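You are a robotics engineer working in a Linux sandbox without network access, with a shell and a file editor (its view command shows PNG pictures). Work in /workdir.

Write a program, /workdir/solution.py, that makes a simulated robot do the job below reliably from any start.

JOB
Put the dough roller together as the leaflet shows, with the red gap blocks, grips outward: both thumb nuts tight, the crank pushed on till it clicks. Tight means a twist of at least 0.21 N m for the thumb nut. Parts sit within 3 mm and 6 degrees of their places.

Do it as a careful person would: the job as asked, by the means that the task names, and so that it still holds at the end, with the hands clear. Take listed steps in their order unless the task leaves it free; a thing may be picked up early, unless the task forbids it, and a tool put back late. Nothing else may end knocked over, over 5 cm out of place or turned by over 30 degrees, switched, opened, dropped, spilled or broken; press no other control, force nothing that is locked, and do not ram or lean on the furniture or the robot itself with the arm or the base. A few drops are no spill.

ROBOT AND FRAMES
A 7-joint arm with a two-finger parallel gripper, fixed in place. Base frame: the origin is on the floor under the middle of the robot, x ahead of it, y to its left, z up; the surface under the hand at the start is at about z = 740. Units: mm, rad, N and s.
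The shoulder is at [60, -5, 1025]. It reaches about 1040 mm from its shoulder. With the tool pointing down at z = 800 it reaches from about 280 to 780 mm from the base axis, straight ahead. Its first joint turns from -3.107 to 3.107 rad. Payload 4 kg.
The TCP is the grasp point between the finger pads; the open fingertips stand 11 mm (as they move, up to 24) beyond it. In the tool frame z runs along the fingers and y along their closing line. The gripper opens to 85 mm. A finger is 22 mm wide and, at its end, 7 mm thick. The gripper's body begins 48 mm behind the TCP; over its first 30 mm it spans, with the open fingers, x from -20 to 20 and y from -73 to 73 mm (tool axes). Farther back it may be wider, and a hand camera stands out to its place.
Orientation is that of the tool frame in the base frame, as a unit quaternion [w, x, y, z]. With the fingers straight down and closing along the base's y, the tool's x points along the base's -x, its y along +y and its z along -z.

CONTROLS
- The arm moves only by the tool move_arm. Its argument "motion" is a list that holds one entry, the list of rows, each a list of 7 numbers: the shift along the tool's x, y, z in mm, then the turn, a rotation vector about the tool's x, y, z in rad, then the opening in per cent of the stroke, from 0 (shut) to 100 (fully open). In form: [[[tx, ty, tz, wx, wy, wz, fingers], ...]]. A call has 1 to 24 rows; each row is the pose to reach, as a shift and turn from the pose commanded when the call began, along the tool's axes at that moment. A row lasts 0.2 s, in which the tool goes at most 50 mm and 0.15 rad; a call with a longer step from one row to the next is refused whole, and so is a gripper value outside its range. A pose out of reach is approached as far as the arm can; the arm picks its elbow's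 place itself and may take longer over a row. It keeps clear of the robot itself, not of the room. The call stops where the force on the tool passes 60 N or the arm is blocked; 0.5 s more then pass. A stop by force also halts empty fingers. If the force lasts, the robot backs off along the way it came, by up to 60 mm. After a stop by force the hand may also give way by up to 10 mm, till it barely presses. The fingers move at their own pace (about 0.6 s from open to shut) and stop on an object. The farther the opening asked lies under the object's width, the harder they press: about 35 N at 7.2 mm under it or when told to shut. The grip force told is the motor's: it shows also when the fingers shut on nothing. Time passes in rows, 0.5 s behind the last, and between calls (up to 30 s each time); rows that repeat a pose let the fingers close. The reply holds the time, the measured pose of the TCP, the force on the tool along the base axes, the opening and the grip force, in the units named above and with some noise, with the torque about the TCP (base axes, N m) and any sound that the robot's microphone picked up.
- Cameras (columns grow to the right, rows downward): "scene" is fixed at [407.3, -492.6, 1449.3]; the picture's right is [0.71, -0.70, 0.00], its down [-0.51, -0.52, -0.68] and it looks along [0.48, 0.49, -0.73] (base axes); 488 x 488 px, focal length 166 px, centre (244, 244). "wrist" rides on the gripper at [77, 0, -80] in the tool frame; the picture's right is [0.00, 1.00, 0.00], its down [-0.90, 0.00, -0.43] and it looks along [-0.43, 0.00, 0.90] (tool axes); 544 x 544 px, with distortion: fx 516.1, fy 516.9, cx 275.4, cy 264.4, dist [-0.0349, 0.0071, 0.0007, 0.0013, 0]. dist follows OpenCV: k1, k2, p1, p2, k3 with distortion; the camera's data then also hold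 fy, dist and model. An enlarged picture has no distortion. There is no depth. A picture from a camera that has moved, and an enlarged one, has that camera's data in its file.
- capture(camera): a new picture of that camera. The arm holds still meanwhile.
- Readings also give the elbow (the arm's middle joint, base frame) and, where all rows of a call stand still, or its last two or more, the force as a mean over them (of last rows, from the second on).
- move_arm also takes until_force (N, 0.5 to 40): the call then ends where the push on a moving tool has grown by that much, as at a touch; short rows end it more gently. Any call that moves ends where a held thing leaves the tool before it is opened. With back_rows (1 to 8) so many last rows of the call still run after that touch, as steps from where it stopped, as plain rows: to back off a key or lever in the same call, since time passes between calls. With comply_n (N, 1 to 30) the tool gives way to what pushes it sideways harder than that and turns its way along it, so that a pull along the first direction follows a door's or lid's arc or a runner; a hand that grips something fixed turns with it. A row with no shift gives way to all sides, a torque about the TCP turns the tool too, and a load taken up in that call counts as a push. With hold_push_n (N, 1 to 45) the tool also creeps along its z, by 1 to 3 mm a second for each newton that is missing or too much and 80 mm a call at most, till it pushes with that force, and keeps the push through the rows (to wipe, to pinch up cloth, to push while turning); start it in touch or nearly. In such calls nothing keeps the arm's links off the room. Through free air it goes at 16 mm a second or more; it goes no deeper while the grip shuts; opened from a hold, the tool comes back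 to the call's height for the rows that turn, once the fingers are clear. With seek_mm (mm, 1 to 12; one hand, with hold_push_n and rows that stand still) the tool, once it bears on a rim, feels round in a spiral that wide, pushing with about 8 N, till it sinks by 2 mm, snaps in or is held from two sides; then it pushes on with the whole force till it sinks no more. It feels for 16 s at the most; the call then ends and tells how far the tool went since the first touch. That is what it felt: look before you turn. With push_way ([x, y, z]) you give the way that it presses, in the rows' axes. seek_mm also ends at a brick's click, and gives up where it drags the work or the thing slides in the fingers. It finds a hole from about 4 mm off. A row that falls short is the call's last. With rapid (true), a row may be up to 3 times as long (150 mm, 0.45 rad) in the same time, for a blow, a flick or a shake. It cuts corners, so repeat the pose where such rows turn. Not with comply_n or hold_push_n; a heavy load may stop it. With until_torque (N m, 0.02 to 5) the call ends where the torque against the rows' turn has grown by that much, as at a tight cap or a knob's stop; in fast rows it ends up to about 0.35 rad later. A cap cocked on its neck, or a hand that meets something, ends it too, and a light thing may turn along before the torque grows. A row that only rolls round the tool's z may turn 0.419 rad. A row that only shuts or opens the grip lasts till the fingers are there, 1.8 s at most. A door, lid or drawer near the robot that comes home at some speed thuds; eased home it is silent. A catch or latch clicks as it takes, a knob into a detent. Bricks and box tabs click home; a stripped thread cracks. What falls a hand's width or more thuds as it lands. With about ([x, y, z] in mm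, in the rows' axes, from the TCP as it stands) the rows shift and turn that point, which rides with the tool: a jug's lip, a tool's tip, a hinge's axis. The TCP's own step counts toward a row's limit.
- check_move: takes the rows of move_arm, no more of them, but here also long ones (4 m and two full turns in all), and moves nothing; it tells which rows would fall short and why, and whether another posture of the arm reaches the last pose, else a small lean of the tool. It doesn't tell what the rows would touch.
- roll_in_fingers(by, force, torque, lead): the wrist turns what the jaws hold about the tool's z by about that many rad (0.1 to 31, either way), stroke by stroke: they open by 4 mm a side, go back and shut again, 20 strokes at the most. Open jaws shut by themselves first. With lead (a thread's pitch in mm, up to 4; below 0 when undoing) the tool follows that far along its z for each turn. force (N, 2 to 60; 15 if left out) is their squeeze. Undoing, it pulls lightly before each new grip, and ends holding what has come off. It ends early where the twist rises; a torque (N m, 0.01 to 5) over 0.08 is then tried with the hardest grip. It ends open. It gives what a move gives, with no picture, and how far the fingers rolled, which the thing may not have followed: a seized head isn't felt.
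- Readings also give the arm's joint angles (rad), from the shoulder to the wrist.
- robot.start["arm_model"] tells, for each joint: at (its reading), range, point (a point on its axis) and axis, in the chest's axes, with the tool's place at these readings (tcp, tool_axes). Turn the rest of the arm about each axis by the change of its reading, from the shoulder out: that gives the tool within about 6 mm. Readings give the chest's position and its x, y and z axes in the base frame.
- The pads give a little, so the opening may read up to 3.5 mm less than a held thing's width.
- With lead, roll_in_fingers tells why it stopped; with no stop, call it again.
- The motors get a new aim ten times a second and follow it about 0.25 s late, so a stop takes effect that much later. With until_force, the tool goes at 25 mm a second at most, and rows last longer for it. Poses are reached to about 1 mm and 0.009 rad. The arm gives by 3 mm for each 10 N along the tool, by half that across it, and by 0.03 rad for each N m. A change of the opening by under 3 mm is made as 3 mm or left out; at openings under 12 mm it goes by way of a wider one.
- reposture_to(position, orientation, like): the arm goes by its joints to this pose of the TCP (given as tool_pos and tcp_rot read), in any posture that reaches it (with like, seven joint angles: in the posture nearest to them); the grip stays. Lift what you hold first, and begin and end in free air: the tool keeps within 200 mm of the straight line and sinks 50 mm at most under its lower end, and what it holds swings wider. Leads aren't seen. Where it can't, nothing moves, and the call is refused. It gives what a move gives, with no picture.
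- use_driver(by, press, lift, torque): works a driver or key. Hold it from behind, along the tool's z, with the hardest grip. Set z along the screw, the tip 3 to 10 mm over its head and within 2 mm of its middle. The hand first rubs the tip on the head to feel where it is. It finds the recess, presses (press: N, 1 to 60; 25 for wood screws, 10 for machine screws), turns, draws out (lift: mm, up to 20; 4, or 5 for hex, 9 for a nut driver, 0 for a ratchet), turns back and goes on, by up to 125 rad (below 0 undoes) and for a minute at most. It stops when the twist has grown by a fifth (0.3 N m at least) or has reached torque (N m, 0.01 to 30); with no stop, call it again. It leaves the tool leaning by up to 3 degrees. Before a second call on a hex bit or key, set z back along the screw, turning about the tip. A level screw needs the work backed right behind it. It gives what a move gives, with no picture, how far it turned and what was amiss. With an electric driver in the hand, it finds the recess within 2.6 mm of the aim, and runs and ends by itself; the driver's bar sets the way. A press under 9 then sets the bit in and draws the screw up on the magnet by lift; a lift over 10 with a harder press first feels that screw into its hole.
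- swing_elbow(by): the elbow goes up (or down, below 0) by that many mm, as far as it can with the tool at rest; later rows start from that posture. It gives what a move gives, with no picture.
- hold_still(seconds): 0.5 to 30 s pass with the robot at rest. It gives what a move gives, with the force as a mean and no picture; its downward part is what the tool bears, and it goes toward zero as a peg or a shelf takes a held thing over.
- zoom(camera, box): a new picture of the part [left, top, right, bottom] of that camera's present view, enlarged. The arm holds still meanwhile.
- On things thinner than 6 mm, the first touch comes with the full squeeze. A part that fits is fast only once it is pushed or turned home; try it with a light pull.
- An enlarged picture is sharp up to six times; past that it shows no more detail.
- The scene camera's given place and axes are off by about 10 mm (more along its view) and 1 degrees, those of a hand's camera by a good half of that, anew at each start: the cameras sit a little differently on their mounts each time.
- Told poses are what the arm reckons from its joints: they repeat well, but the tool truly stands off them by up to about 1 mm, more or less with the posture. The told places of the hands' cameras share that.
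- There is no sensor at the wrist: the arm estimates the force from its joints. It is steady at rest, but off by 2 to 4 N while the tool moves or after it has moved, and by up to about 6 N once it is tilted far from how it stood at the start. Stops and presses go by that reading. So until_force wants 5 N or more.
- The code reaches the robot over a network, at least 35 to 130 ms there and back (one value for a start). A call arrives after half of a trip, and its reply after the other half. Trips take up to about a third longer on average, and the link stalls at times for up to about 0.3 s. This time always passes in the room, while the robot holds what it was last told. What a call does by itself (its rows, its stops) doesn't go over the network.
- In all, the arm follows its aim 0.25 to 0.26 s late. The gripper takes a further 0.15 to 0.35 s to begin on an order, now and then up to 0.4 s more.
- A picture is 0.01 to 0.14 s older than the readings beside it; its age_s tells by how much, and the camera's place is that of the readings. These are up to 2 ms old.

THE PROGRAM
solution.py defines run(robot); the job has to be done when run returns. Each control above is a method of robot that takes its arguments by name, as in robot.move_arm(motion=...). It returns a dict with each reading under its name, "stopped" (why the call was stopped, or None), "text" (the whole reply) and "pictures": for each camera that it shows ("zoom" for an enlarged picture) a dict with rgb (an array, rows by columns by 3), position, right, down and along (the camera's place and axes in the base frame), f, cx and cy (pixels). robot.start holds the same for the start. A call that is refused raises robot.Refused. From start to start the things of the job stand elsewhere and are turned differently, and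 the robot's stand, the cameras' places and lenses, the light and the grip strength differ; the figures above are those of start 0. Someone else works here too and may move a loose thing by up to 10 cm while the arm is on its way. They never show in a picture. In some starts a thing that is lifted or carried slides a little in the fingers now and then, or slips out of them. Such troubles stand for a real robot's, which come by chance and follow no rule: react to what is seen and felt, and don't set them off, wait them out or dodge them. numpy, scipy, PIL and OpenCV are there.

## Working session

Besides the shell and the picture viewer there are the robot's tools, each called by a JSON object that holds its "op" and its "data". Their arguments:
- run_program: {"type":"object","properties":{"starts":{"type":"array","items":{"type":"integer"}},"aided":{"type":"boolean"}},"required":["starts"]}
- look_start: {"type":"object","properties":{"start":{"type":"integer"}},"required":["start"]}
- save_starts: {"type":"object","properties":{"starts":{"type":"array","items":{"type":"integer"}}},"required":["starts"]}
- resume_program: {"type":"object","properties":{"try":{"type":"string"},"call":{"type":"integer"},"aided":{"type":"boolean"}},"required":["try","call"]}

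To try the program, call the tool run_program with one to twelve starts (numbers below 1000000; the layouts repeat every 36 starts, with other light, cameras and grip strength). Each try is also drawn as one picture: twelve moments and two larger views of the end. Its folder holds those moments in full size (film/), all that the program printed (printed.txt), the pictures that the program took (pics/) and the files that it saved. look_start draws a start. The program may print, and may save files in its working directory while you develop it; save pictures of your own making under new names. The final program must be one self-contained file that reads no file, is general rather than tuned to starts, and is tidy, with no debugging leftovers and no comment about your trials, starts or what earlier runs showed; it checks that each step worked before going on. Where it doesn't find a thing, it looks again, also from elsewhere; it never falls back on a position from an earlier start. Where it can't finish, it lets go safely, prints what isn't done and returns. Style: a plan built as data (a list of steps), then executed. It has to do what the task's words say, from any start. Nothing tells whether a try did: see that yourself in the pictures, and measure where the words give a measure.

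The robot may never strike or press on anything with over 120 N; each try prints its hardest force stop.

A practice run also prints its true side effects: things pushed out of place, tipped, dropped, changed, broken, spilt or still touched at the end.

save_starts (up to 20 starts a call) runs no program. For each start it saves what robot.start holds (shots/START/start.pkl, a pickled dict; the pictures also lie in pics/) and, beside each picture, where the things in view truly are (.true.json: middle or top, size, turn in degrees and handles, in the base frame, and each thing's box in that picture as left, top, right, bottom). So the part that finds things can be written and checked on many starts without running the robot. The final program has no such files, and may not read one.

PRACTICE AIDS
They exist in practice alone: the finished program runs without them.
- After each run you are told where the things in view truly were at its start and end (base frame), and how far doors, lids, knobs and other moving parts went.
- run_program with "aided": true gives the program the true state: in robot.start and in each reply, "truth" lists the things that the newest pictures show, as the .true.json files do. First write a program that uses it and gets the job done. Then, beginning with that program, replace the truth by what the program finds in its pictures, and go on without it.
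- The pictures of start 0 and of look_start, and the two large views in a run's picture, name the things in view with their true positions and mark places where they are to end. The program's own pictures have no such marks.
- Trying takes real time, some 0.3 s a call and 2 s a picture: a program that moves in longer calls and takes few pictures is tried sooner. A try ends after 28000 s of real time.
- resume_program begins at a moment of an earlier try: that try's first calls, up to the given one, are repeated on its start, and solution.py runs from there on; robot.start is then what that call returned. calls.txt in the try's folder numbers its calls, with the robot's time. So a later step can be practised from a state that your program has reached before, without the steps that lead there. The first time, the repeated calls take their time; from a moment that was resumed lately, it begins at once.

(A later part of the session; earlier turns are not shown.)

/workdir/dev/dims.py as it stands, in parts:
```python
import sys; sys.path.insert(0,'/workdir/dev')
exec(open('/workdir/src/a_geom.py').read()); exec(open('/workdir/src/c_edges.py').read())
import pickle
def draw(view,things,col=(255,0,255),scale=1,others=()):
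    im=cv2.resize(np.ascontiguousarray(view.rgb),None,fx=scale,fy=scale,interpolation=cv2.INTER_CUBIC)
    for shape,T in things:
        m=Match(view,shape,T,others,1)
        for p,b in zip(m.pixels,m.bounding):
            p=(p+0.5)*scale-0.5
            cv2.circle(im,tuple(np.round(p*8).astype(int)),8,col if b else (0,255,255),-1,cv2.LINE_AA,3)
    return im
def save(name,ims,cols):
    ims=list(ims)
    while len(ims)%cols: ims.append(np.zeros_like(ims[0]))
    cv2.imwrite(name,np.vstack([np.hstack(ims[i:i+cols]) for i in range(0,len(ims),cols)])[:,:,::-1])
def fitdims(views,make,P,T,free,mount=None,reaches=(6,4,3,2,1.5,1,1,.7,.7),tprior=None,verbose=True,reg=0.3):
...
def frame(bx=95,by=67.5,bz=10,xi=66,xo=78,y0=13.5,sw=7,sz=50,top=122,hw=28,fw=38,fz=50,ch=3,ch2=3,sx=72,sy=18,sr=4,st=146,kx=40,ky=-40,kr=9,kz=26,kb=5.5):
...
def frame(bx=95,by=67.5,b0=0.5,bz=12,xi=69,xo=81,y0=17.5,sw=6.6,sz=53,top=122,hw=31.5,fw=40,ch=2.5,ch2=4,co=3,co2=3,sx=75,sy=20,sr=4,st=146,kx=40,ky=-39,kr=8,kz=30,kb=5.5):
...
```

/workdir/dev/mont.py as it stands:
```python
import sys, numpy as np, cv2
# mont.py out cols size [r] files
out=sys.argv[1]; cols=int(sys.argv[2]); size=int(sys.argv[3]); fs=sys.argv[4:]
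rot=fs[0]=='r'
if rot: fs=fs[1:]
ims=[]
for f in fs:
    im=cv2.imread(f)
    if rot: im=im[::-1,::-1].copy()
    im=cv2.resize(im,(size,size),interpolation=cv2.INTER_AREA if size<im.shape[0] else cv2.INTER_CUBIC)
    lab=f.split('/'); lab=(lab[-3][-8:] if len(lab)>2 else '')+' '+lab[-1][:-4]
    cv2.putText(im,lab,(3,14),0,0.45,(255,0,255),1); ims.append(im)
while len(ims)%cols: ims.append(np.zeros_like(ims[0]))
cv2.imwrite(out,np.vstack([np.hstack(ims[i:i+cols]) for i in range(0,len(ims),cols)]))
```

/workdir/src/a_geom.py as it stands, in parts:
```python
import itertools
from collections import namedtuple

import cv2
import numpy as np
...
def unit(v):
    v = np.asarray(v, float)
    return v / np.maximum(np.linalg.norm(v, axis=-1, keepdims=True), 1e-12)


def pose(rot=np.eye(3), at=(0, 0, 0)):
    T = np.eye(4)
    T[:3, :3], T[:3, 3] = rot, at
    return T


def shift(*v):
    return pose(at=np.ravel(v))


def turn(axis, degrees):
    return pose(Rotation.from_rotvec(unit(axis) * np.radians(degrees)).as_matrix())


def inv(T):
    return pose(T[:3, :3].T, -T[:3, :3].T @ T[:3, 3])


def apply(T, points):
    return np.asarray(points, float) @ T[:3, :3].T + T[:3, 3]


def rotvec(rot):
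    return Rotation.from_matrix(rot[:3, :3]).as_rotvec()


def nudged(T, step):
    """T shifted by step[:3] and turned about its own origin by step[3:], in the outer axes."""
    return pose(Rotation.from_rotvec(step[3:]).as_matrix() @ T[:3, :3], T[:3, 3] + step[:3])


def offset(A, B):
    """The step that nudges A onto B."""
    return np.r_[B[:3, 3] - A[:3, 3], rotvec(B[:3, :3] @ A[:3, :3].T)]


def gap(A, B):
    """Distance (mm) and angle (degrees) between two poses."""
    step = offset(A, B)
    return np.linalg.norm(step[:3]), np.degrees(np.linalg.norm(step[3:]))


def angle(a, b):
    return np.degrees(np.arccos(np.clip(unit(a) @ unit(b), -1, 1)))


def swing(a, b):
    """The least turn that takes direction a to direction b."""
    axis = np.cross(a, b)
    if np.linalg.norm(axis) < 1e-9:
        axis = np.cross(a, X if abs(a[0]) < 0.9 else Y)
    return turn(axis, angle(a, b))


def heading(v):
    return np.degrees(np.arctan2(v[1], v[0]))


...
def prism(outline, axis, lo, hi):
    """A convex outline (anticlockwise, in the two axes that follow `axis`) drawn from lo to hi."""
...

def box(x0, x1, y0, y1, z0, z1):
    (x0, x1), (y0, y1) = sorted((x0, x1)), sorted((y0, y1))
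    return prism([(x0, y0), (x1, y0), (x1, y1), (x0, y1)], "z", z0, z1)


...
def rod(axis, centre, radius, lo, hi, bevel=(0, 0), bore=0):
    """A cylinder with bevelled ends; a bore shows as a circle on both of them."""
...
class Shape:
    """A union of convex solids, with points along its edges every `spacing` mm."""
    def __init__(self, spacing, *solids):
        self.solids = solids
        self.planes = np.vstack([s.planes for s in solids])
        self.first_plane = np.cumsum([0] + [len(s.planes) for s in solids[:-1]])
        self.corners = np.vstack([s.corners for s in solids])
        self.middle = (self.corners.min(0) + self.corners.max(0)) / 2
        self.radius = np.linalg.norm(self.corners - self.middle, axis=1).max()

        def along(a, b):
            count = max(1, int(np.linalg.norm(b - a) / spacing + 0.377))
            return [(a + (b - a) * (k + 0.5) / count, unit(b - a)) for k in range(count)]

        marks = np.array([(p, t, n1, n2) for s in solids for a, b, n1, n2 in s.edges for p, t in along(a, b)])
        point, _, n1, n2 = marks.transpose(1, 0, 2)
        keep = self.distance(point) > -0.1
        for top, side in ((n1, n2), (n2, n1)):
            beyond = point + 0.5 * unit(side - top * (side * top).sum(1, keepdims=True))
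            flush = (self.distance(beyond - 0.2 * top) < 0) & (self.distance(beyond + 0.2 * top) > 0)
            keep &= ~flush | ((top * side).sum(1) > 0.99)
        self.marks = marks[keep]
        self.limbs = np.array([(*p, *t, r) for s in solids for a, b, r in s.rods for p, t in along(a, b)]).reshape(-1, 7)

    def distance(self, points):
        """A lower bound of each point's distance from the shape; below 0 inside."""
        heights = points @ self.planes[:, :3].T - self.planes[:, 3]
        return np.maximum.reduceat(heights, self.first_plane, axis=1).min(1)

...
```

View /workdir/dev/m.png

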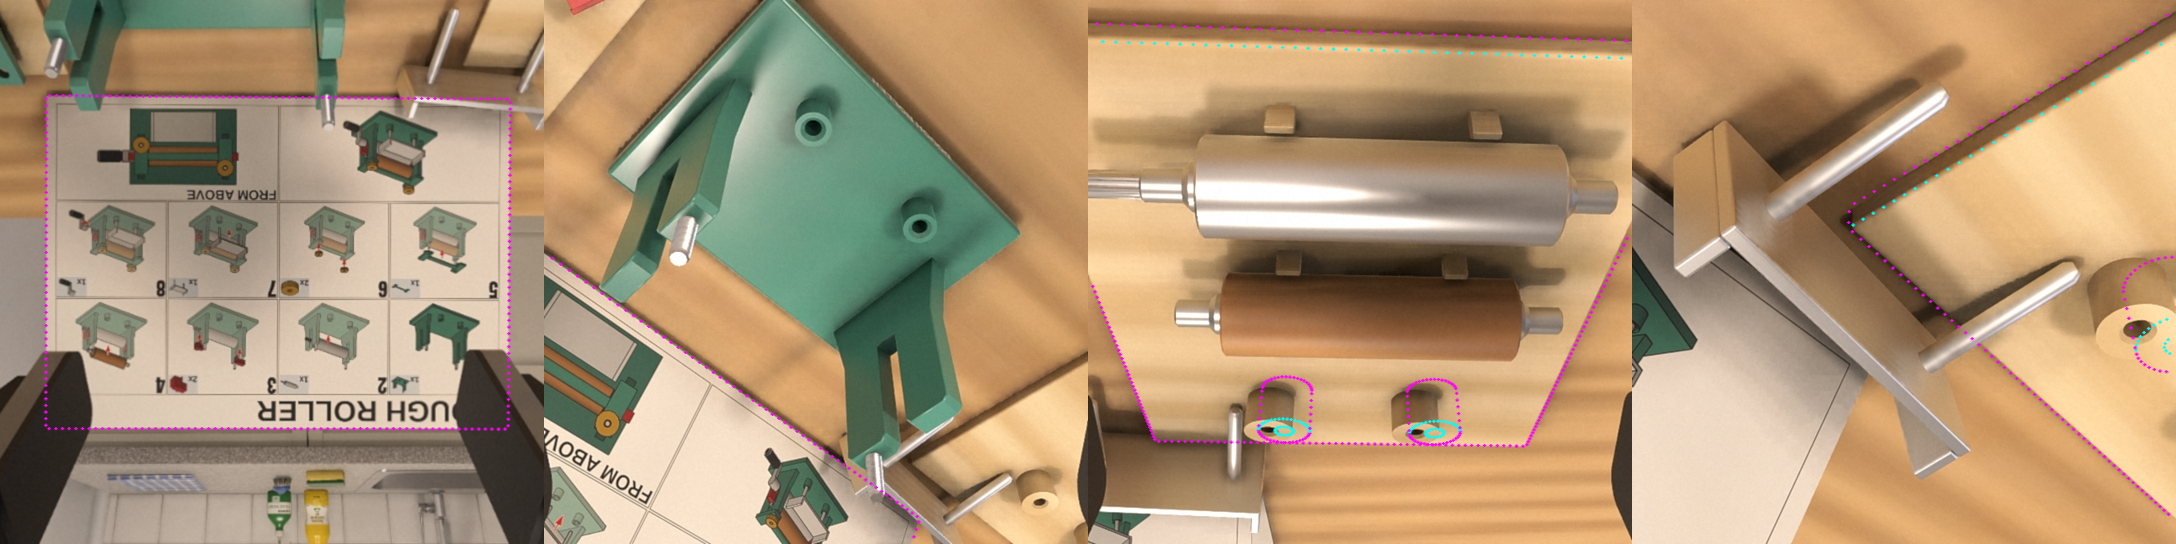

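```bash
cd /workdir
python3 - <<'E'
s=open('src/a_geom.py').read()
s=s.replace('''        self.limbs = np.array([(*p, *t, r) for s in solids for a, b, r in s.rods for p, t in along(a, b)]).reshape(-1, 7)
''','''        self.limbs = np.array([(*p, *t, r) for s in solids for a, b, r in s.rods for p, t in along(a, b)]).reshape(-1, 7)
        centre, axis, radius = self.limbs[:, :3], self.limbs[:, 3:6], self.limbs[:, 6:]
        u, v = np.roll(axis, 1, 1) * radius, np.roll(axis, 2, 1) * radius
        flanks = [centre + np.cos(a) * u + np.sin(a) * v for a in np.arange(8) * np.pi / 4]
        self.skin = np.vstack([self.corners, self.marks[:, 0], *flanks])
''')
s=s.replace('''        self.middle = (self.corners.min(0) + self.corners.max(0)) / 2
''','''        self.low, self.high = self.corners.min(0), self.corners.max(0)
        self.middle = (self.low + self.high) / 2
''')
s+='''

def clearance(a, Ta, b, Tb, far=15):
    """About how far two shapes are apart, up to `far` mm; below 0 where they overlap."""
    if np.linalg.norm(apply(Ta, a.middle) - apply(Tb, b.middle)) > a.radius + b.radius + far:
        return far
    least = far
    for shape, other, T in ((a, b, inv(Ta) @ Tb), (b, a, inv(Tb) @ Ta)):
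        points = apply(T, other.skin)
        points = points[((points > shape.low - least) & (points < shape.high + least)).all(1)]
        if len(points):
            least = min(least, shape.distance(points).min())
    return least


def lowest(shape, T):
    return apply(T, shape.corners)[:, 2].min()
'''
s=s.replace("import itertools\nfrom collections import namedtuple\n","import itertools\nfrom collections import namedtuple\nfrom functools import lru_cache\n")
s=s.replace('''def box(x0''','''def hull(points):
    points = np.array(points, np.float32)
    return cv2.convexHull(points)[:, 0].astype(float)


def box(x0''')
open('src/a_geom.py','w').write(s)
E
cat > src/b_parts.py <<'E'


# ---------------------------------------------------------------- the parts and the hand
# The frame's axes: x along the rollers toward the crank, y from the sockets to the back, z up.

SLOT_Y, CHEEK_X, CHEEK_TOP, STUD_TOP, STUD_Y = 17.6, 75.0, 122.0, 146.0, 20.0
SOCKET_X, SOCKET_Y, SOCKET_TOP = 40.0, -39.4, 30.0
STEEL_Z, WOOD_Z = 59.0, 99.0
SIDES = (1, -1)


def frame_shape():
    solids = [box(-94.8, 94.8, -67.4, 67.4, 0.5, 11.7)]
    for side in SIDES:
        lo, hi = sorted((side * (CHEEK_X - 5.6), side * (CHEEK_X + 5.6)))
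        outlines = [[(-40, 11.7), (40, 11.7), (31.6, 53), (-31.6, 53)]]
        post = [(6.7, 53), (31.6, 53), (31.6, 118.7), (29, CHEEK_TOP), (9.3, CHEEK_TOP), (6.7, 117.5)]
        outlines += [post, [(-y, z) for y, z in post[::-1]]]
        solids += [prism([(SLOT_Y + y, z) for y, z in outline], "x", lo, hi) for outline in outlines]
        solids.append(rod("z", (side * CHEEK_X, SLOT_Y - side * STUD_Y), 4, CHEEK_TOP, STUD_TOP, (0, 1)))
        solids.append(rod("z", (side * SOCKET_X, SOCKET_Y), 8.5, 11.7, SOCKET_TOP, bore=6))
    return Shape(3, *solids)


def roller_shape(*more):
    return Shape(3, rod("x", (0, 0), 18, -62, 62, (1, 1)), rod("x", (0, 0), 9, -68.2, 68.2, (2.8, 2.8)),
                 rod("x", (0, 0), 6, -83, 83, (1, 1)), *more)


def block_shape(height):
    return Shape(1.5, box(-13.2, 0, -6, 6, 0, height), box(0, 3.4, -9.9, 9.9, 0.3, height),
                 box(3.4, 16, -7, 7, height - 16.9, height), box(-16, -13.2, -8.8, 8.8, 3.3, height - 5.8))


def bridge_shape():
    solids = [rod("x", (0, 7), 6.9, -63, 63)]
    for side in SIDES:
        solids += [box(side * 63.1, side * 87, -32, 32, 0, 7.8), box(side * 69, side * 81, -6, 6, -15.5, 0),
                   rod("z", (side * CHEEK_X, -side * STUD_Y), 5, 7.7, 7.8, bore=5)]
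    return Shape(3, *solids)


def feed_shape():
    solids = [box(-57.8, 57.8, -26.9, 26.9, 58.2, 63)]
    for side in SIDES:
        solids += [box(side * 53.2, side * 57.8, -26.9, 26.9, 63, 77.9), rod("z", (side * SOCKET_X, 0), 4, 0, 58.2, (1.5, 0))]
    return Shape(3, *solids)


def leaflet_shape():
    """A sheet that leans back from its foot at y = 0, with the space of its stand behind it."""
    wedge = prism([(0, 0), (193, 0), (153, 263), (150, 265), (0, 5)], "x", -210, 210)
    up, out = np.array([0, 0.5, 0.866]), np.array([0, -0.866, 0.5])
    sheet = [((-210, 0), (210, 0)), ((-210, 300), (210, 300)), ((-210, 0), (-210, 300)), ((210, 0), (210, 300))]
    edges = [(x0 * X + s0 * up + 5 * Z, x1 * X + s1 * up + 5 * Z, out, -out) for (x0, s0), (x1, s1) in sheet]
    return Shape(6, wedge._replace(edges=edges))


def board_shape(*more):
    return Shape(5, box(-115, 115, -140, 140, 0, 10), *more)


FRAME = frame_shape()
STEEL = roller_shape(rod("x", (0, 0), 5, 83, 103, (0, 1.5)))
WOOD = roller_shape()
RED, BLUE = block_shape(27.9), block_shape(25.5)
BRIDGE = bridge_shape()
NUT = Shape(1.5, rod("z", (0, 0), 14.75, 5, 15, bore=4), rod("z", (0, 0), 8, 0, 5, bore=4))
FEED = feed_shape()
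CRANK = Shape(2, rod("x", (0, 0), 11, -22, 0, bore=7), box(-6.4, 0, 0, 42.8, -5.9, 5.9), rod("x", (37, 0), 10.7, 0, 45, (3.3, 2.2)))
LEAFLET = leaflet_shape()
FLAT_BOARD = board_shape()
ROLLER_BOARD = board_shape(*(rod("z", (side * 40, 70), 13, 10, 30, bore=4.8) for side in SIDES))

STROKE = 85.0
CAMERA = pose(np.array([[0, -0.9028, -0.4301], [1, 0, 0], [0, -0.4301, 0.9028]]), (77, 0, -80))
DOWN = turn(Y, 180)


def fingertip(opening):
    """How far the fingertips stand beyond the TCP: they swing on links."""
    return np.sqrt(57.15 ** 2 - (opening / 2 - 5.1) ** 2) - 32.9


def pads(opening):
    half, tip = opening / 2, fingertip(opening)
    outline = [(tip - 37.4, -11), (tip - 3, -11), (tip, -8), (tip, 8), (tip - 3, 11), (tip - 37.4, 11)]
    return [prism(outline, "y", *sorted((side * half, side * (half + 6.6)))) for side in SIDES]


@lru_cache(None)
def fingers_shape(opening):
    half, tip = opening / 2, fingertip(opening)
    knuckle = np.array([55.3, -63.8]) + np.array([6.8, -23.8]) * opening / STROKE
    links = [(half + 1, tip - 38), (half + 14, tip - 38), (half + 32, tip - 46), knuckle + (7, 4), knuckle + (7, -7),
             (30, -95), (5, -80)]
    solids = pads(opening) + [box(-20, 20, -25, 25, -80, -48)]
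    for side in SIDES:
        solids.append(box(-7.5, 7.5, side * (half + 6.6), side * (half + 13.4), tip - 38, tip - 4))
        solids.append(prism(hull([(side * y, z) for y, z in links]), "x", -19.5, 19.5))
    return Shape(4, *solids)


def fingers(opening):
    return fingers_shape(round(float(np.clip(opening, 0, STROKE)) * 2) / 2)


WRIST = Shape(12, rod("z", (0, 0), 41, -140, -72), rod("z", (0, 0), 48, -360, -140), box(-62, -30, -22, 22, -122, -60),
              box(30, 103, -19, 19, -125, -66), box(30, 92, -47, 47, -170, -135))
E
cat > src/e_arm.py <<'E'


# ---------------------------------------------------------------- the arm

SHOULDER, HAND_LENGTH, ARM_LENGTH = np.array([60, 0, 1025]), 309.5, 731


class Trouble(Exception):
    """A step could not be done this time."""


def wrist_centre(tool):
    return tool[:3, 3] - HAND_LENGTH * tool[:3, 2] - SHOULDER


def reach_left(tool):
    """How much farther (mm) the arm could stretch or fold with the tool at this pose."""
    stretch = np.linalg.norm(wrist_centre(tool))
    return min(ARM_LENGTH - stretch, stretch - 290)


def lean_of(tool):
    return angle(tool[:3, 2], -Z)


def roll_of(tool):
    """About the last joint's angle (degrees) with the elbow up: 0 has the camera on the far side."""
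    upright = swing(tool[:3, 2], -Z) @ tool
    return (heading(upright[:3, 0]) - heading(wrist_centre(tool)) + 180) % 360 - 180


def tool_at(at, pointing, roll):
    tool = shift(at) @ swing(-Z, pointing)
    way = heading(np.asarray(at) - HAND_LENGTH * unit(pointing) - SHOULDER)
    return tool @ turn(Z, way + roll + 180) @ DOWN


def within_reach(tool, spare=6):
    """The pose drawn toward the shoulder, level, till the arm reaches it."""
    centre = wrist_centre(tool)
    excess = np.linalg.norm(centre[:2]) - np.sqrt(max((ARM_LENGTH - spare) ** 2 - centre[2] ** 2, 0))
    return shift(-max(excess, 0) * unit(centre * (1, 1, 0))) @ tool


def between(A, B, mm, degrees):
    """Poses from A (left out) to B in even steps of at most that size."""
    distance, turned = gap(A, B)
    count = max(1, int(np.ceil(max(distance / mm, turned / degrees))))
    return [nudged(A, offset(A, B) * k / count) for k in range(1, count + 1)]


def dense(path, mm, degrees):
    return [T for A, B in zip(path, path[1:]) for T in between(A, B, mm, degrees)]


def arc(start, start_roll, goal, height):
    """A way up to `height`, across and down, on which the last joint keeps off its ends; and the roll at its end."""
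    roll = roll_of(goal)
    if abs(roll) > 165 and roll * start_roll < 0:
        roll -= 360 * np.sign(roll)
    a, b = (np.r_[T[:2, 3], max(T[2, 3], height)] for T in (start, goal))
    count = int(max(abs(roll - start_roll) / 75, np.linalg.norm(b - a) / 350, angle(start[:3, 2], goal[:3, 2]) / 45)) + 1
    way = [start]
    for s in np.linspace(0, 1, count + 1):
        pointing = (1 - s) * start[:3, 2] + s * goal[:3, 2]
        way.append(within_reach(tool_at(a + s * (b - a), pointing, start_roll + s * (roll - start_roll)), 2))
    way.append(goal)
    return [start] + [B for A, B in zip(way, way[1:]) if max(gap(A, B)) > 0.5], roll


class Arm:
    """The robot's controls in terms of tool poses in the base frame."""

    def __init__(self, robot):
        self.robot, self.asked = robot, STROKE
        self.take(robot.start)

    def take(self, reply):
        w, x, y, z = reply["tcp_rot"]
        self.tool = pose(Rotation.from_quat([x, y, z, w]).as_matrix(), reply["tool_pos"])
        self.opening, self.force = reply["gripper_width"], np.array(reply["wrist_force"])
        self.reply = reply
        return reply

    @property
    def roll(self):
        roll = roll_of(self.tool)
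        return roll + 360 * round((np.degrees(self.reply["joint angles"][6]) - roll) / 360)

    def rows(self, poses):
        steps = [inv(self.tool) @ T for T in poses]
        return [[[*map(float, T[:3, 3]), *map(float, rotvec(T)), 100 * self.asked / STROKE] for T in steps]]

    def reaches(self, poses):
        try:
            return "fall short" not in self.robot.check_move(motion=self.rows(poses))["text"]
        except self.robot.Refused:
            return False

    def follow(self, poses, mm=45, degrees=8, **options):
        """Moves through the poses; tells whether the arm was stopped on the way."""
        steps = dense([self.tool, *poses], mm, degrees)
        for part in np.array_split(steps, -(-len(steps) // 20)):
            steps = dense([self.tool, part[0]], 48, 8.4) + list(part[1:])
            if self.take(self.robot.move_arm(motion=self.rows(steps), **options))["stopped"]:
                return True
            if gap(self.tool, part[-1])[0] > 12:
                return True
        return False

    def go(self, *poses, mm=45, degrees=8):
        """Moves through free air and comes to rest at the last pose."""
        if self.follow(poses, mm, degrees):
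            raise Trouble(f"the arm was stopped on its way ({self.reply['stopped'] or 'out of reach'})")
        distance, turned = gap(self.tool, poses[-1])
        if distance > 0.8 or turned > 0.4:
            self.follow(poses[-1:])

    def grip(self, opening):
        self.asked = float(np.clip(opening, 0, STROKE))
        self.take(self.robot.move_arm(motion=self.rows([self.tool] * 2)))

    def rest(self, seconds=0.5):
        self.take(self.robot.hold_still(seconds=seconds))

    def reposture(self, tool):
        x, y, z, w = Rotation.from_matrix(tool[:3, :3]).as_quat()
        like = [-np.radians(heading(wrist_centre(tool))), 0.5, 0, 1.3, 0, 1.3, np.radians(np.clip(roll_of(tool), -170, 170))]
        try:
            self.take(self.robot.reposture_to(position=tool[:3, 3].tolist(), orientation=[float(v) for v in (w, x, y, z)],
                                              like=[float(v) for v in like]))
        except self.robot.Refused as refusal:
            raise Trouble(f"the arm found no way ({refusal})") from None
E
cat > dev/collect_main.py <<'E'

import pickle
def aimed(point,distance,lean,roll,out=None):
    out=unit((np.array(point)-SHOULDER)*(1,1,0)) if out is None else out
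    pointing=out*np.sin(np.radians(lean))-Z*np.cos(np.radians(lean))
    T=tool_at(point,pointing,roll); C=T@CAMERA
    return shift(point-distance*C[:3,2]-C[:3,3])@T
def run(robot):
    a=Arm(robot); log=[]; truth={}
    def note(r):
        for t in r.get('truth',[]):
            k=[k for k in truth if k[0]==t['name'] and np.linalg.norm(np.array(k[1])-t['centre'])<12]
            truth[k[0] if k else (t['name'],tuple(t['centre']))]=t
    note(robot.start)
    def snap(tag,point=None,radius=None):
        box=[0,0,544,544]
        if point is not None:
            l=apply(inv(a.tool@CAMERA),point); c=516*l[:2]/l[2]+(275,264); h=min(516*radius/l[2],272); c=np.clip(c,h,544-h)
            box=[float(x) for x in (*(c-h),*(c+h))]
        r=robot.zoom(camera='wrist',box=box); note(r)
        p=dict(r['pictures']['zoom']); p['rgb']=cv2.imencode('.png',np.ascontiguousarray(p['rgb']))[1]
        log.append(dict(tag=tag,pic=p,tool=a.tool,opening=a.opening,q=a.reply['joint angles'],truth=r.get('truth'),point=point,t=a.reply['time_s']))
    def travel(T,h):
        path,roll=arc(a.tool,a.roll,T,h)
        if len(path)<2: return True
        if not a.reaches(path[1:]): print('no reach',T[:3,3].round(),roll,a.roll,robot.check_move(motion=a.rows(path[1:]))['text']); return False
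        a.go(*path[1:]); return True
    ys=[-310,0,310][::1 if a.tool[1,3]<0 else -1]
    for i,y in enumerate(ys):
        for x,z,lean in [(640,1290,10),(560,1270,40)][::1 if i%2==0 else -1]:
            T=turn(Y,-lean)@turn(Z,180)@DOWN; T=shift(np.array([x,y,z])-(T@CAMERA)[:3,3])@T
            if travel(T,1100): snap('survey')
    lf=[t for t in truth.values() if 'leaflet' in t['name']][0]
    L=shift(*lf['centre'][:2],740)@turn(Z,lf['yaw'])@shift(0,-97,0)
    fr=[t for t in truth.values() if 'frame' in t['name']][0]
    F=shift(*fr['centre'][:2],740)@turn(Z,fr['yaw'])
    def ok(T): return reach_left(T)>5 and all(clearance(s,T,o,To,25)>20 for s in (WRIST,fingers(85)) for o,To in ((LEAFLET,L),(FRAME,F)))
    def looks(tag,point,dist,radius,n):
        point=np.array(point,float); done=[]
        for k in range(n):
            c=[]
            for lean in (0,12,24,36):
                for roll in range(-150,151,30):
                    T=aimed(point,dist,lean,roll); d=(T@CAMERA)[:3,2]
                    if 14<angle(d,-Z)<45 and all(angle(d,e)>30 for e in done): c.append((lean*2+abs(roll-a.roll)*.2+abs(roll)*.1,lean,roll,T,d))
            for _,lean,roll,T,d in sorted(c,key=lambda x:x[0]):
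                if ok(T) and travel(T,max(T[2,3],a.tool[2,3],1000)):
                    snap(tag,point,radius); done.append(d); break
            else: print('no view',tag)
    looks('frame',F[:3,3]+(0,0,60),370,160,4)
    for k,t in sorted(truth.items(),key=lambda kt:kt[1]['centre'][1]):
        rad={'steel roller':130,'feed table':100,'red gap block':50,'top bridge':120,'thumb nut':45,'roller crank':70}.get(t['name'])
        if rad: looks(t['name'],truth[k]['centre'],270,rad,2)
    for l in log[::3]: print(l['tag'],round(roll_of(l['tool'])),round(lean_of(l['tool'])),l['q'],l['t'])
    pickle.dump(dict(log=log,truth=list(truth.values())),open('data.pkl','wb'))
E
cat src/a_geom.py src/b_parts.py src/e_arm.py dev/collect_main.py > solution.py; time python3 -c "
exec(open('solution.py').read())
print(hull([(0,0),(1,0),(1,1),(0,1)]), len(FRAME.skin),len(WRIST.skin),len(fingers(30).skin),len(LEAFLET.marks), fingers(30).distance(np.array([[0,30,-50.],[0,0,0]])))
T=tool_at((500,200,900),(0.3,0,-1),40); print(roll_of(T),lean_of(T), T.round(2))"
```

```text
[[0. 0.]
 [1. 0.]
 [1. 1.]
 [0. 1.]] 1956 599 708 240 [-19.5  15. ]
39.99999999999997 16.699244233993614 [[ 3.3e-01  9.0e-01  2.9e-01  5.0e+02]
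 [ 9.4e-01 -3.5e-01 -0.0e+00  2.0e+02]
 [ 1.0e-01  2.7e-01 -9.6e-01  9.0e+02]
 [ 0.0e+00  0.0e+00  0.0e+00  1.0e+00]]
real	0m1.072s
user	0m0.939s
sys	0m0.209s
```

{"op": "run_program", "data": {"starts": [32], "aided": true}}

```text
start 32: the program ran to its end; ended at 82 s after 85 calls; force stops 0; side effects: none; picture: runs/010_start32/film.png
truly, at the start (base frame, mm): dough roller frame middle [627.0, -88.0, 813.0], turned -150.0 degrees; steel roller middle [714.0, -340.0, 768.0], turned 0.0 degrees; wooden roller middle [639.0, -350.0, 768.0], turned 0.0 degrees; feed table middle [445.0, -355.0, 762.0], turned 54.0 degrees; red gap block middle [574.0, 100.0, 753.0], turned -95.0 degrees; red gap block middle [597.0, 175.0, 764.0], turned 23.0 degrees; top bridge middle [509.0, 341.0, 760.0], turned 6.0 degrees; thumb nut middle [817.0, 165.0, 747.0], turned -14.0 degrees; thumb nut middle [750.0, 114.0, 752.0], turned 18.0 degrees; roller crank middle [596.0, 245.0, 761.0], turned 178.0 degrees; dough roller leaflet middle [355.0, -60.0, 873.0], turned 90.0 degrees; crank board middle [612.0, 241.0, 745.0], turned 88.0 degrees; blue gap block middle [658.0, 270.0, 763.0], turned -92.0 degrees; blue gap block middle [660.0, 328.0, 763.0], turned 88.0 degrees
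truly, at the end (base frame, mm): dough roller frame middle [627.0, -88.0, 813.0], turned -150.0 degrees; steel roller middle [714.0, -340.0, 768.0], turned 0.0 degrees; wooden roller middle [639.0, -350.0, 768.0], turned 0.0 degrees; feed table middle [445.0, -355.0, 762.0], turned 54.0 degrees; top bridge middle [509.0, 341.0, 760.0], turned 6.0 degrees; roller crank middle [596.0, 245.0, 761.0], turned 178.0 degrees; crank board middle [612.0, 241.0, 745.0], turned 88.0 degrees
no reach [ 578.  310. 1198.] -33.72891763423908 165.54163892953545 would fall short: row 4, 5 (row 4: joint 6, 7 at its end (1 is at the shoulder); short by 43.0 mm and 2.635 rad; another posture of the arm reaches the last pose)
no reach [ 552.  310. 1159.] -46.566610612785865 165.54163892953545 would fall short: row 4 (row 4: joint 6, 7 at its end (1 is at the shoulder); short by 34.0 mm and 2.182 rad; another posture of the arm reaches the last pose)
no reach [ 552.    0. 1159.] 0.0 165.54163892953545 would fall short: row 4 (row 4: joint 6, 7 at its end (1 is at the shoulder); short by 24.0 mm and 2.251 rad; another posture of the arm reaches the last pose)
no reach [ 578.    0. 1198.] 0.0 165.54163892953545 would fall short: row 4 (row 4: joint 6, 7 at its end (1 is at the shoulder); short by 34.0 mm and 2.653 rad; another posture of the arm reaches the last pose)
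no reach [ 578. -310. 1198.] 33.72891763423905 165.54163892953545 would fall short: row 3, 4 (row 3: joint 6, 7 at its end (1 is at the shoulder); short by 136.0 mm and 3.002 rad; another posture of the arm reaches the last pose)
no reach [ 552. -310. 1159.] 46.56661061278584 165.54163892953545 would fall short: row 3 (row 3: joint 6, 7 at its end (1 is at the shoulder); short by 122.0 mm and 2.67 rad; another posture of the arm reaches the last pose)
frame 145 0 [-0.281, 0.503, -0.365, 1.201, 0.176, 1.468, 2.402] 3.7
frame -110 12 [0.075, 0.311, 0.546, 1.566, -0.241, 1.119, -1.73] 15.6
steel roller 28 12 [-0.431, 1.005, 0.091, 0.604, -0.08, 1.318, 0.524] 28.4
red gap block 28 0 [0.099, 0.71, -0.243, 1.269, 0.175, 1.185, 0.363] 42.2
thumb nut 149 12 [0.063, 0.983, -0.497, 0.86, 0.457, 1.169, 2.381] 53.2
red gap block -28 0 [0.262, 0.782, -0.035, 1.068, 0.021, 1.292, -0.497] 65.7
top bridge 56 0 [0.511, 0.792, -0.412, 1.129, 0.3, 1.279, 0.792] 77.1
```

```bash
cd /workdir; python3 dev/mont.py dev/m.png 7 280 $(ls runs/010_start32/pics/*zoom.png)
```

```text
(no output)
```

View /workdir/dev/m.png

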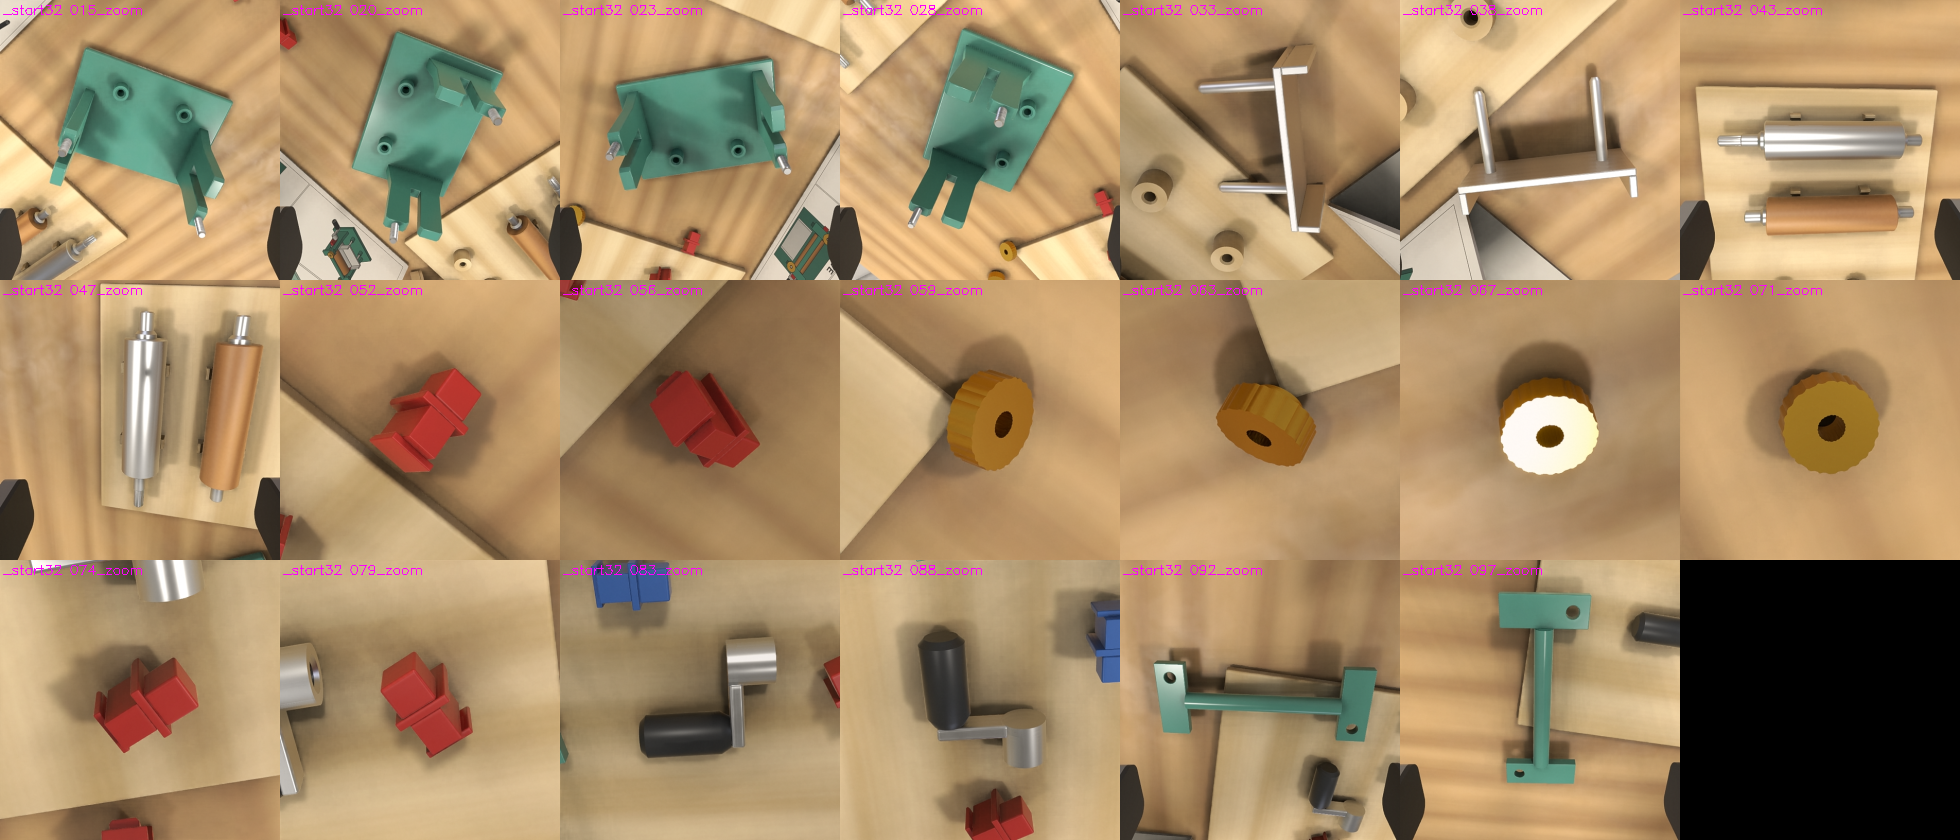

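```bash
cd /workdir; python3 - <<'E'
s=open('src/e_arm.py').read()
s=s.replace('''        steps = [inv(self.tool) @ T for T in poses]
        return [[[*map(float, T[:3, 3]), *map(float, rotvec(T)), 100 * self.asked / STROKE] for T in steps]]
''','''        rows, last = [], np.zeros(3)
        for T in poses:
            step = inv(self.tool) @ T
            short = rotvec(step)
            last = min(short, short - 2 * np.pi * unit(short), key=lambda w: np.linalg.norm(w - last))
            rows.append([*map(float, step[:3, 3]), *map(float, last), 100 * self.asked / STROKE])
        return [rows]
''')
open('src/e_arm.py','w').write(s)
E
cat src/a_geom.py src/b_parts.py src/e_arm.py dev/collect_main.py | sed "s/^    for l in log\[::3\].*//" > solution.py
```

```text
(no output)
```

{"op": "run_program", "data": {"starts": [32,13], "aided": true}}

```text
start 32: the program ran to its end; ended at 115 s after 100 calls; force stops 0; side effects: none; picture: runs/011_start32/film.png
truly, at the start (base frame, mm): dough roller frame middle [627.0, -88.0, 813.0], turned -150.0 degrees; steel roller middle [714.0, -340.0, 768.0], turned 0.0 degrees; wooden roller middle [639.0, -350.0, 768.0], turned 0.0 degrees; feed table middle [445.0, -355.0, 762.0], turned 54.0 degrees; red gap block middle [574.0, 100.0, 753.0], turned -95.0 degrees; red gap block middle [597.0, 175.0, 764.0], turned 23.0 degrees; top bridge middle [509.0, 341.0, 760.0], turned 6.0 degrees; thumb nut middle [817.0, 165.0, 747.0], turned -14.0 degrees; thumb nut middle [750.0, 114.0, 752.0], turned 18.0 degrees; roller crank middle [596.0, 245.0, 761.0], turned 178.0 degrees; dough roller leaflet middle [355.0, -60.0, 873.0], turned 90.0 degrees; crank board middle [612.0, 241.0, 745.0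], turned 88.0 degrees; blue gap block middle [658.0, 270.0, 763.0], turned -92.0 degrees; blue gap block middle [660.0, 328.0, 763.0], turned 88.0 degrees
truly, at the end (base frame, mm): dough roller frame middle [627.0, -88.0, 813.0], turned -150.0 degrees; steel roller middle [714.0, -340.0, 768.0], turned 0.0 degrees; wooden roller middle [639.0, -350.0, 768.0], turned 0.0 degrees; feed table middle [445.0, -355.0, 762.0], turned 54.0 degrees; red gap block middle [574.0, 100.0, 753.0], turned -95.0 degrees; top bridge middle [509.0, 341.0, 760.0], turned 6.0 degrees; roller crank middle [596.0, 245.0, 761.0], turned 178.0 degrees; blue gap block middle [660.0, 328.0, 763.0], turned 88.0 degrees; crank board middle [612.0, 241.0, 745.0], turned 88.0 degrees

start 13: the program crashed; ended at 23 s after 24 calls; force stops 0; side effects: none; picture: runs/011_start13/film.png
truly, at the start (base frame, mm): dough roller frame middle [562.0, 182.0, 813.0], turned -63.0 degrees; steel roller middle [538.0, 469.0, 768.0], turned -180.0 degrees; wooden roller middle [613.0, 479.0, 768.0], turned -180.0 degrees; feed table middle [717.0, 441.0, 789.0], turned -93.0 degrees; red gap block middle [611.0, 1.0, 764.0], turned -96.0 degrees; red gap block middle [768.0, 3.0, 764.0], turned 110.0 degrees; top bridge middle [750.0, -149.0, 760.0], turned 93.0 degrees; thumb nut middle [546.0, 27.0, 757.0], turned -19.0 degrees; thumb nut middle [453.0, -4.0, 747.0], turned 73.0 degrees; roller crank middle [646.0, -83.0, 761.0], turned 0.0 degrees
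truly, at the end (base frame, mm): dough roller frame middle [562.0, 182.0, 813.0], turned -63.0 degrees; steel roller middle [538.0, 469.0, 768.0], turned -180.0 degrees; wooden roller middle [613.0, 479.0, 768.0], turned -180.0 degrees; feed table middle [717.0, 441.0, 789.0], turned -93.0 degrees; red gap block middle [611.0, 1.0, 764.0], turned -96.0 degrees; red gap block middle [768.0, 3.0, 764.0], turned 110.0 degrees; top bridge middle [750.0, -149.0, 760.0], turned 93.0 degrees; thumb nut middle [546.0, 27.0, 757.0], turned -19.0 degrees; thumb nut middle [453.0, -4.0, 747.0], turned 73.0 degrees; roller crank middle [646.0, -83.0, 761.0], turned 0.0 degrees; blue gap block middle [585.0, -169.0, 763.0], turned -90.0 degrees; blue gap block middle [585.0, -111.0, 763.0], turned 90.0 degrees
Traceback (most recent call last):
  File "solution.py", line 505, in run
    lf=[t for t in truth.values() if 'leaflet' in t['name']][0]
       ~~~~~~~~~~~~~~~~~~~~~~~~~~~~~~~~~~~~~~~~~~~~~~~~~~~~~^^^
IndexError: list index out of range
```

```bash
cd /workdir; python3 dev/mont.py dev/m.png 6 330 $(ls runs/011_start32/pics/*zoom.png | head -6) $(ls runs/012_start13/pics/*zoom.png | head -6)
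```

```text
ls: cannot access 'runs/012_start13/pics/*zoom.png': No such file or directory
```

View /workdir/dev/m.png

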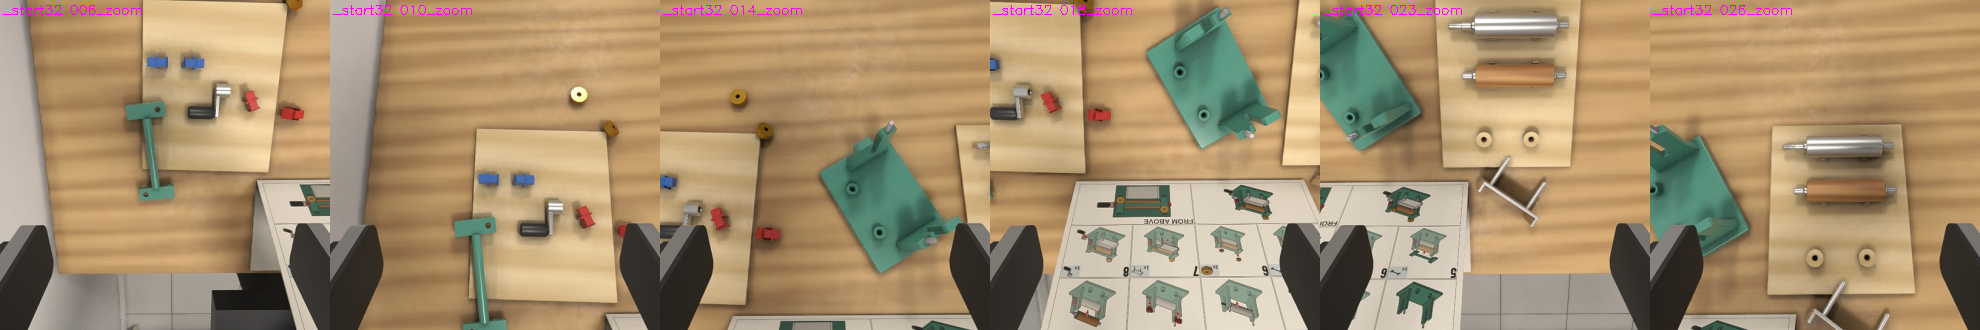

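```bash
cd /workdir; python3 - <<'E'
s=open('dev/collect_main.py').read()
s=s.replace("    lf=[t for t in truth.values() if 'leaflet' in t['name']][0]\n","    sr=[t for t in truth.values() if 'steel' in t['name']][0]['centre']\n    lf=([t for t in truth.values() if 'leaflet' in t['name']]+[dict(centre=[sr[0]+361,sr[1]-280],yaw=-90)])[0]\n")
s=s.replace("    for l in log[::3]: print(l['tag'],round(roll_of(l['tool'])),round(lean_of(l['tool'])),l['q'],l['t'])\n","")
open('dev/collect_main.py','w').write(s)
E
cat src/a_geom.py src/b_parts.py src/e_arm.py dev/collect_main.py > solution.py
```

```text
(no output)
```

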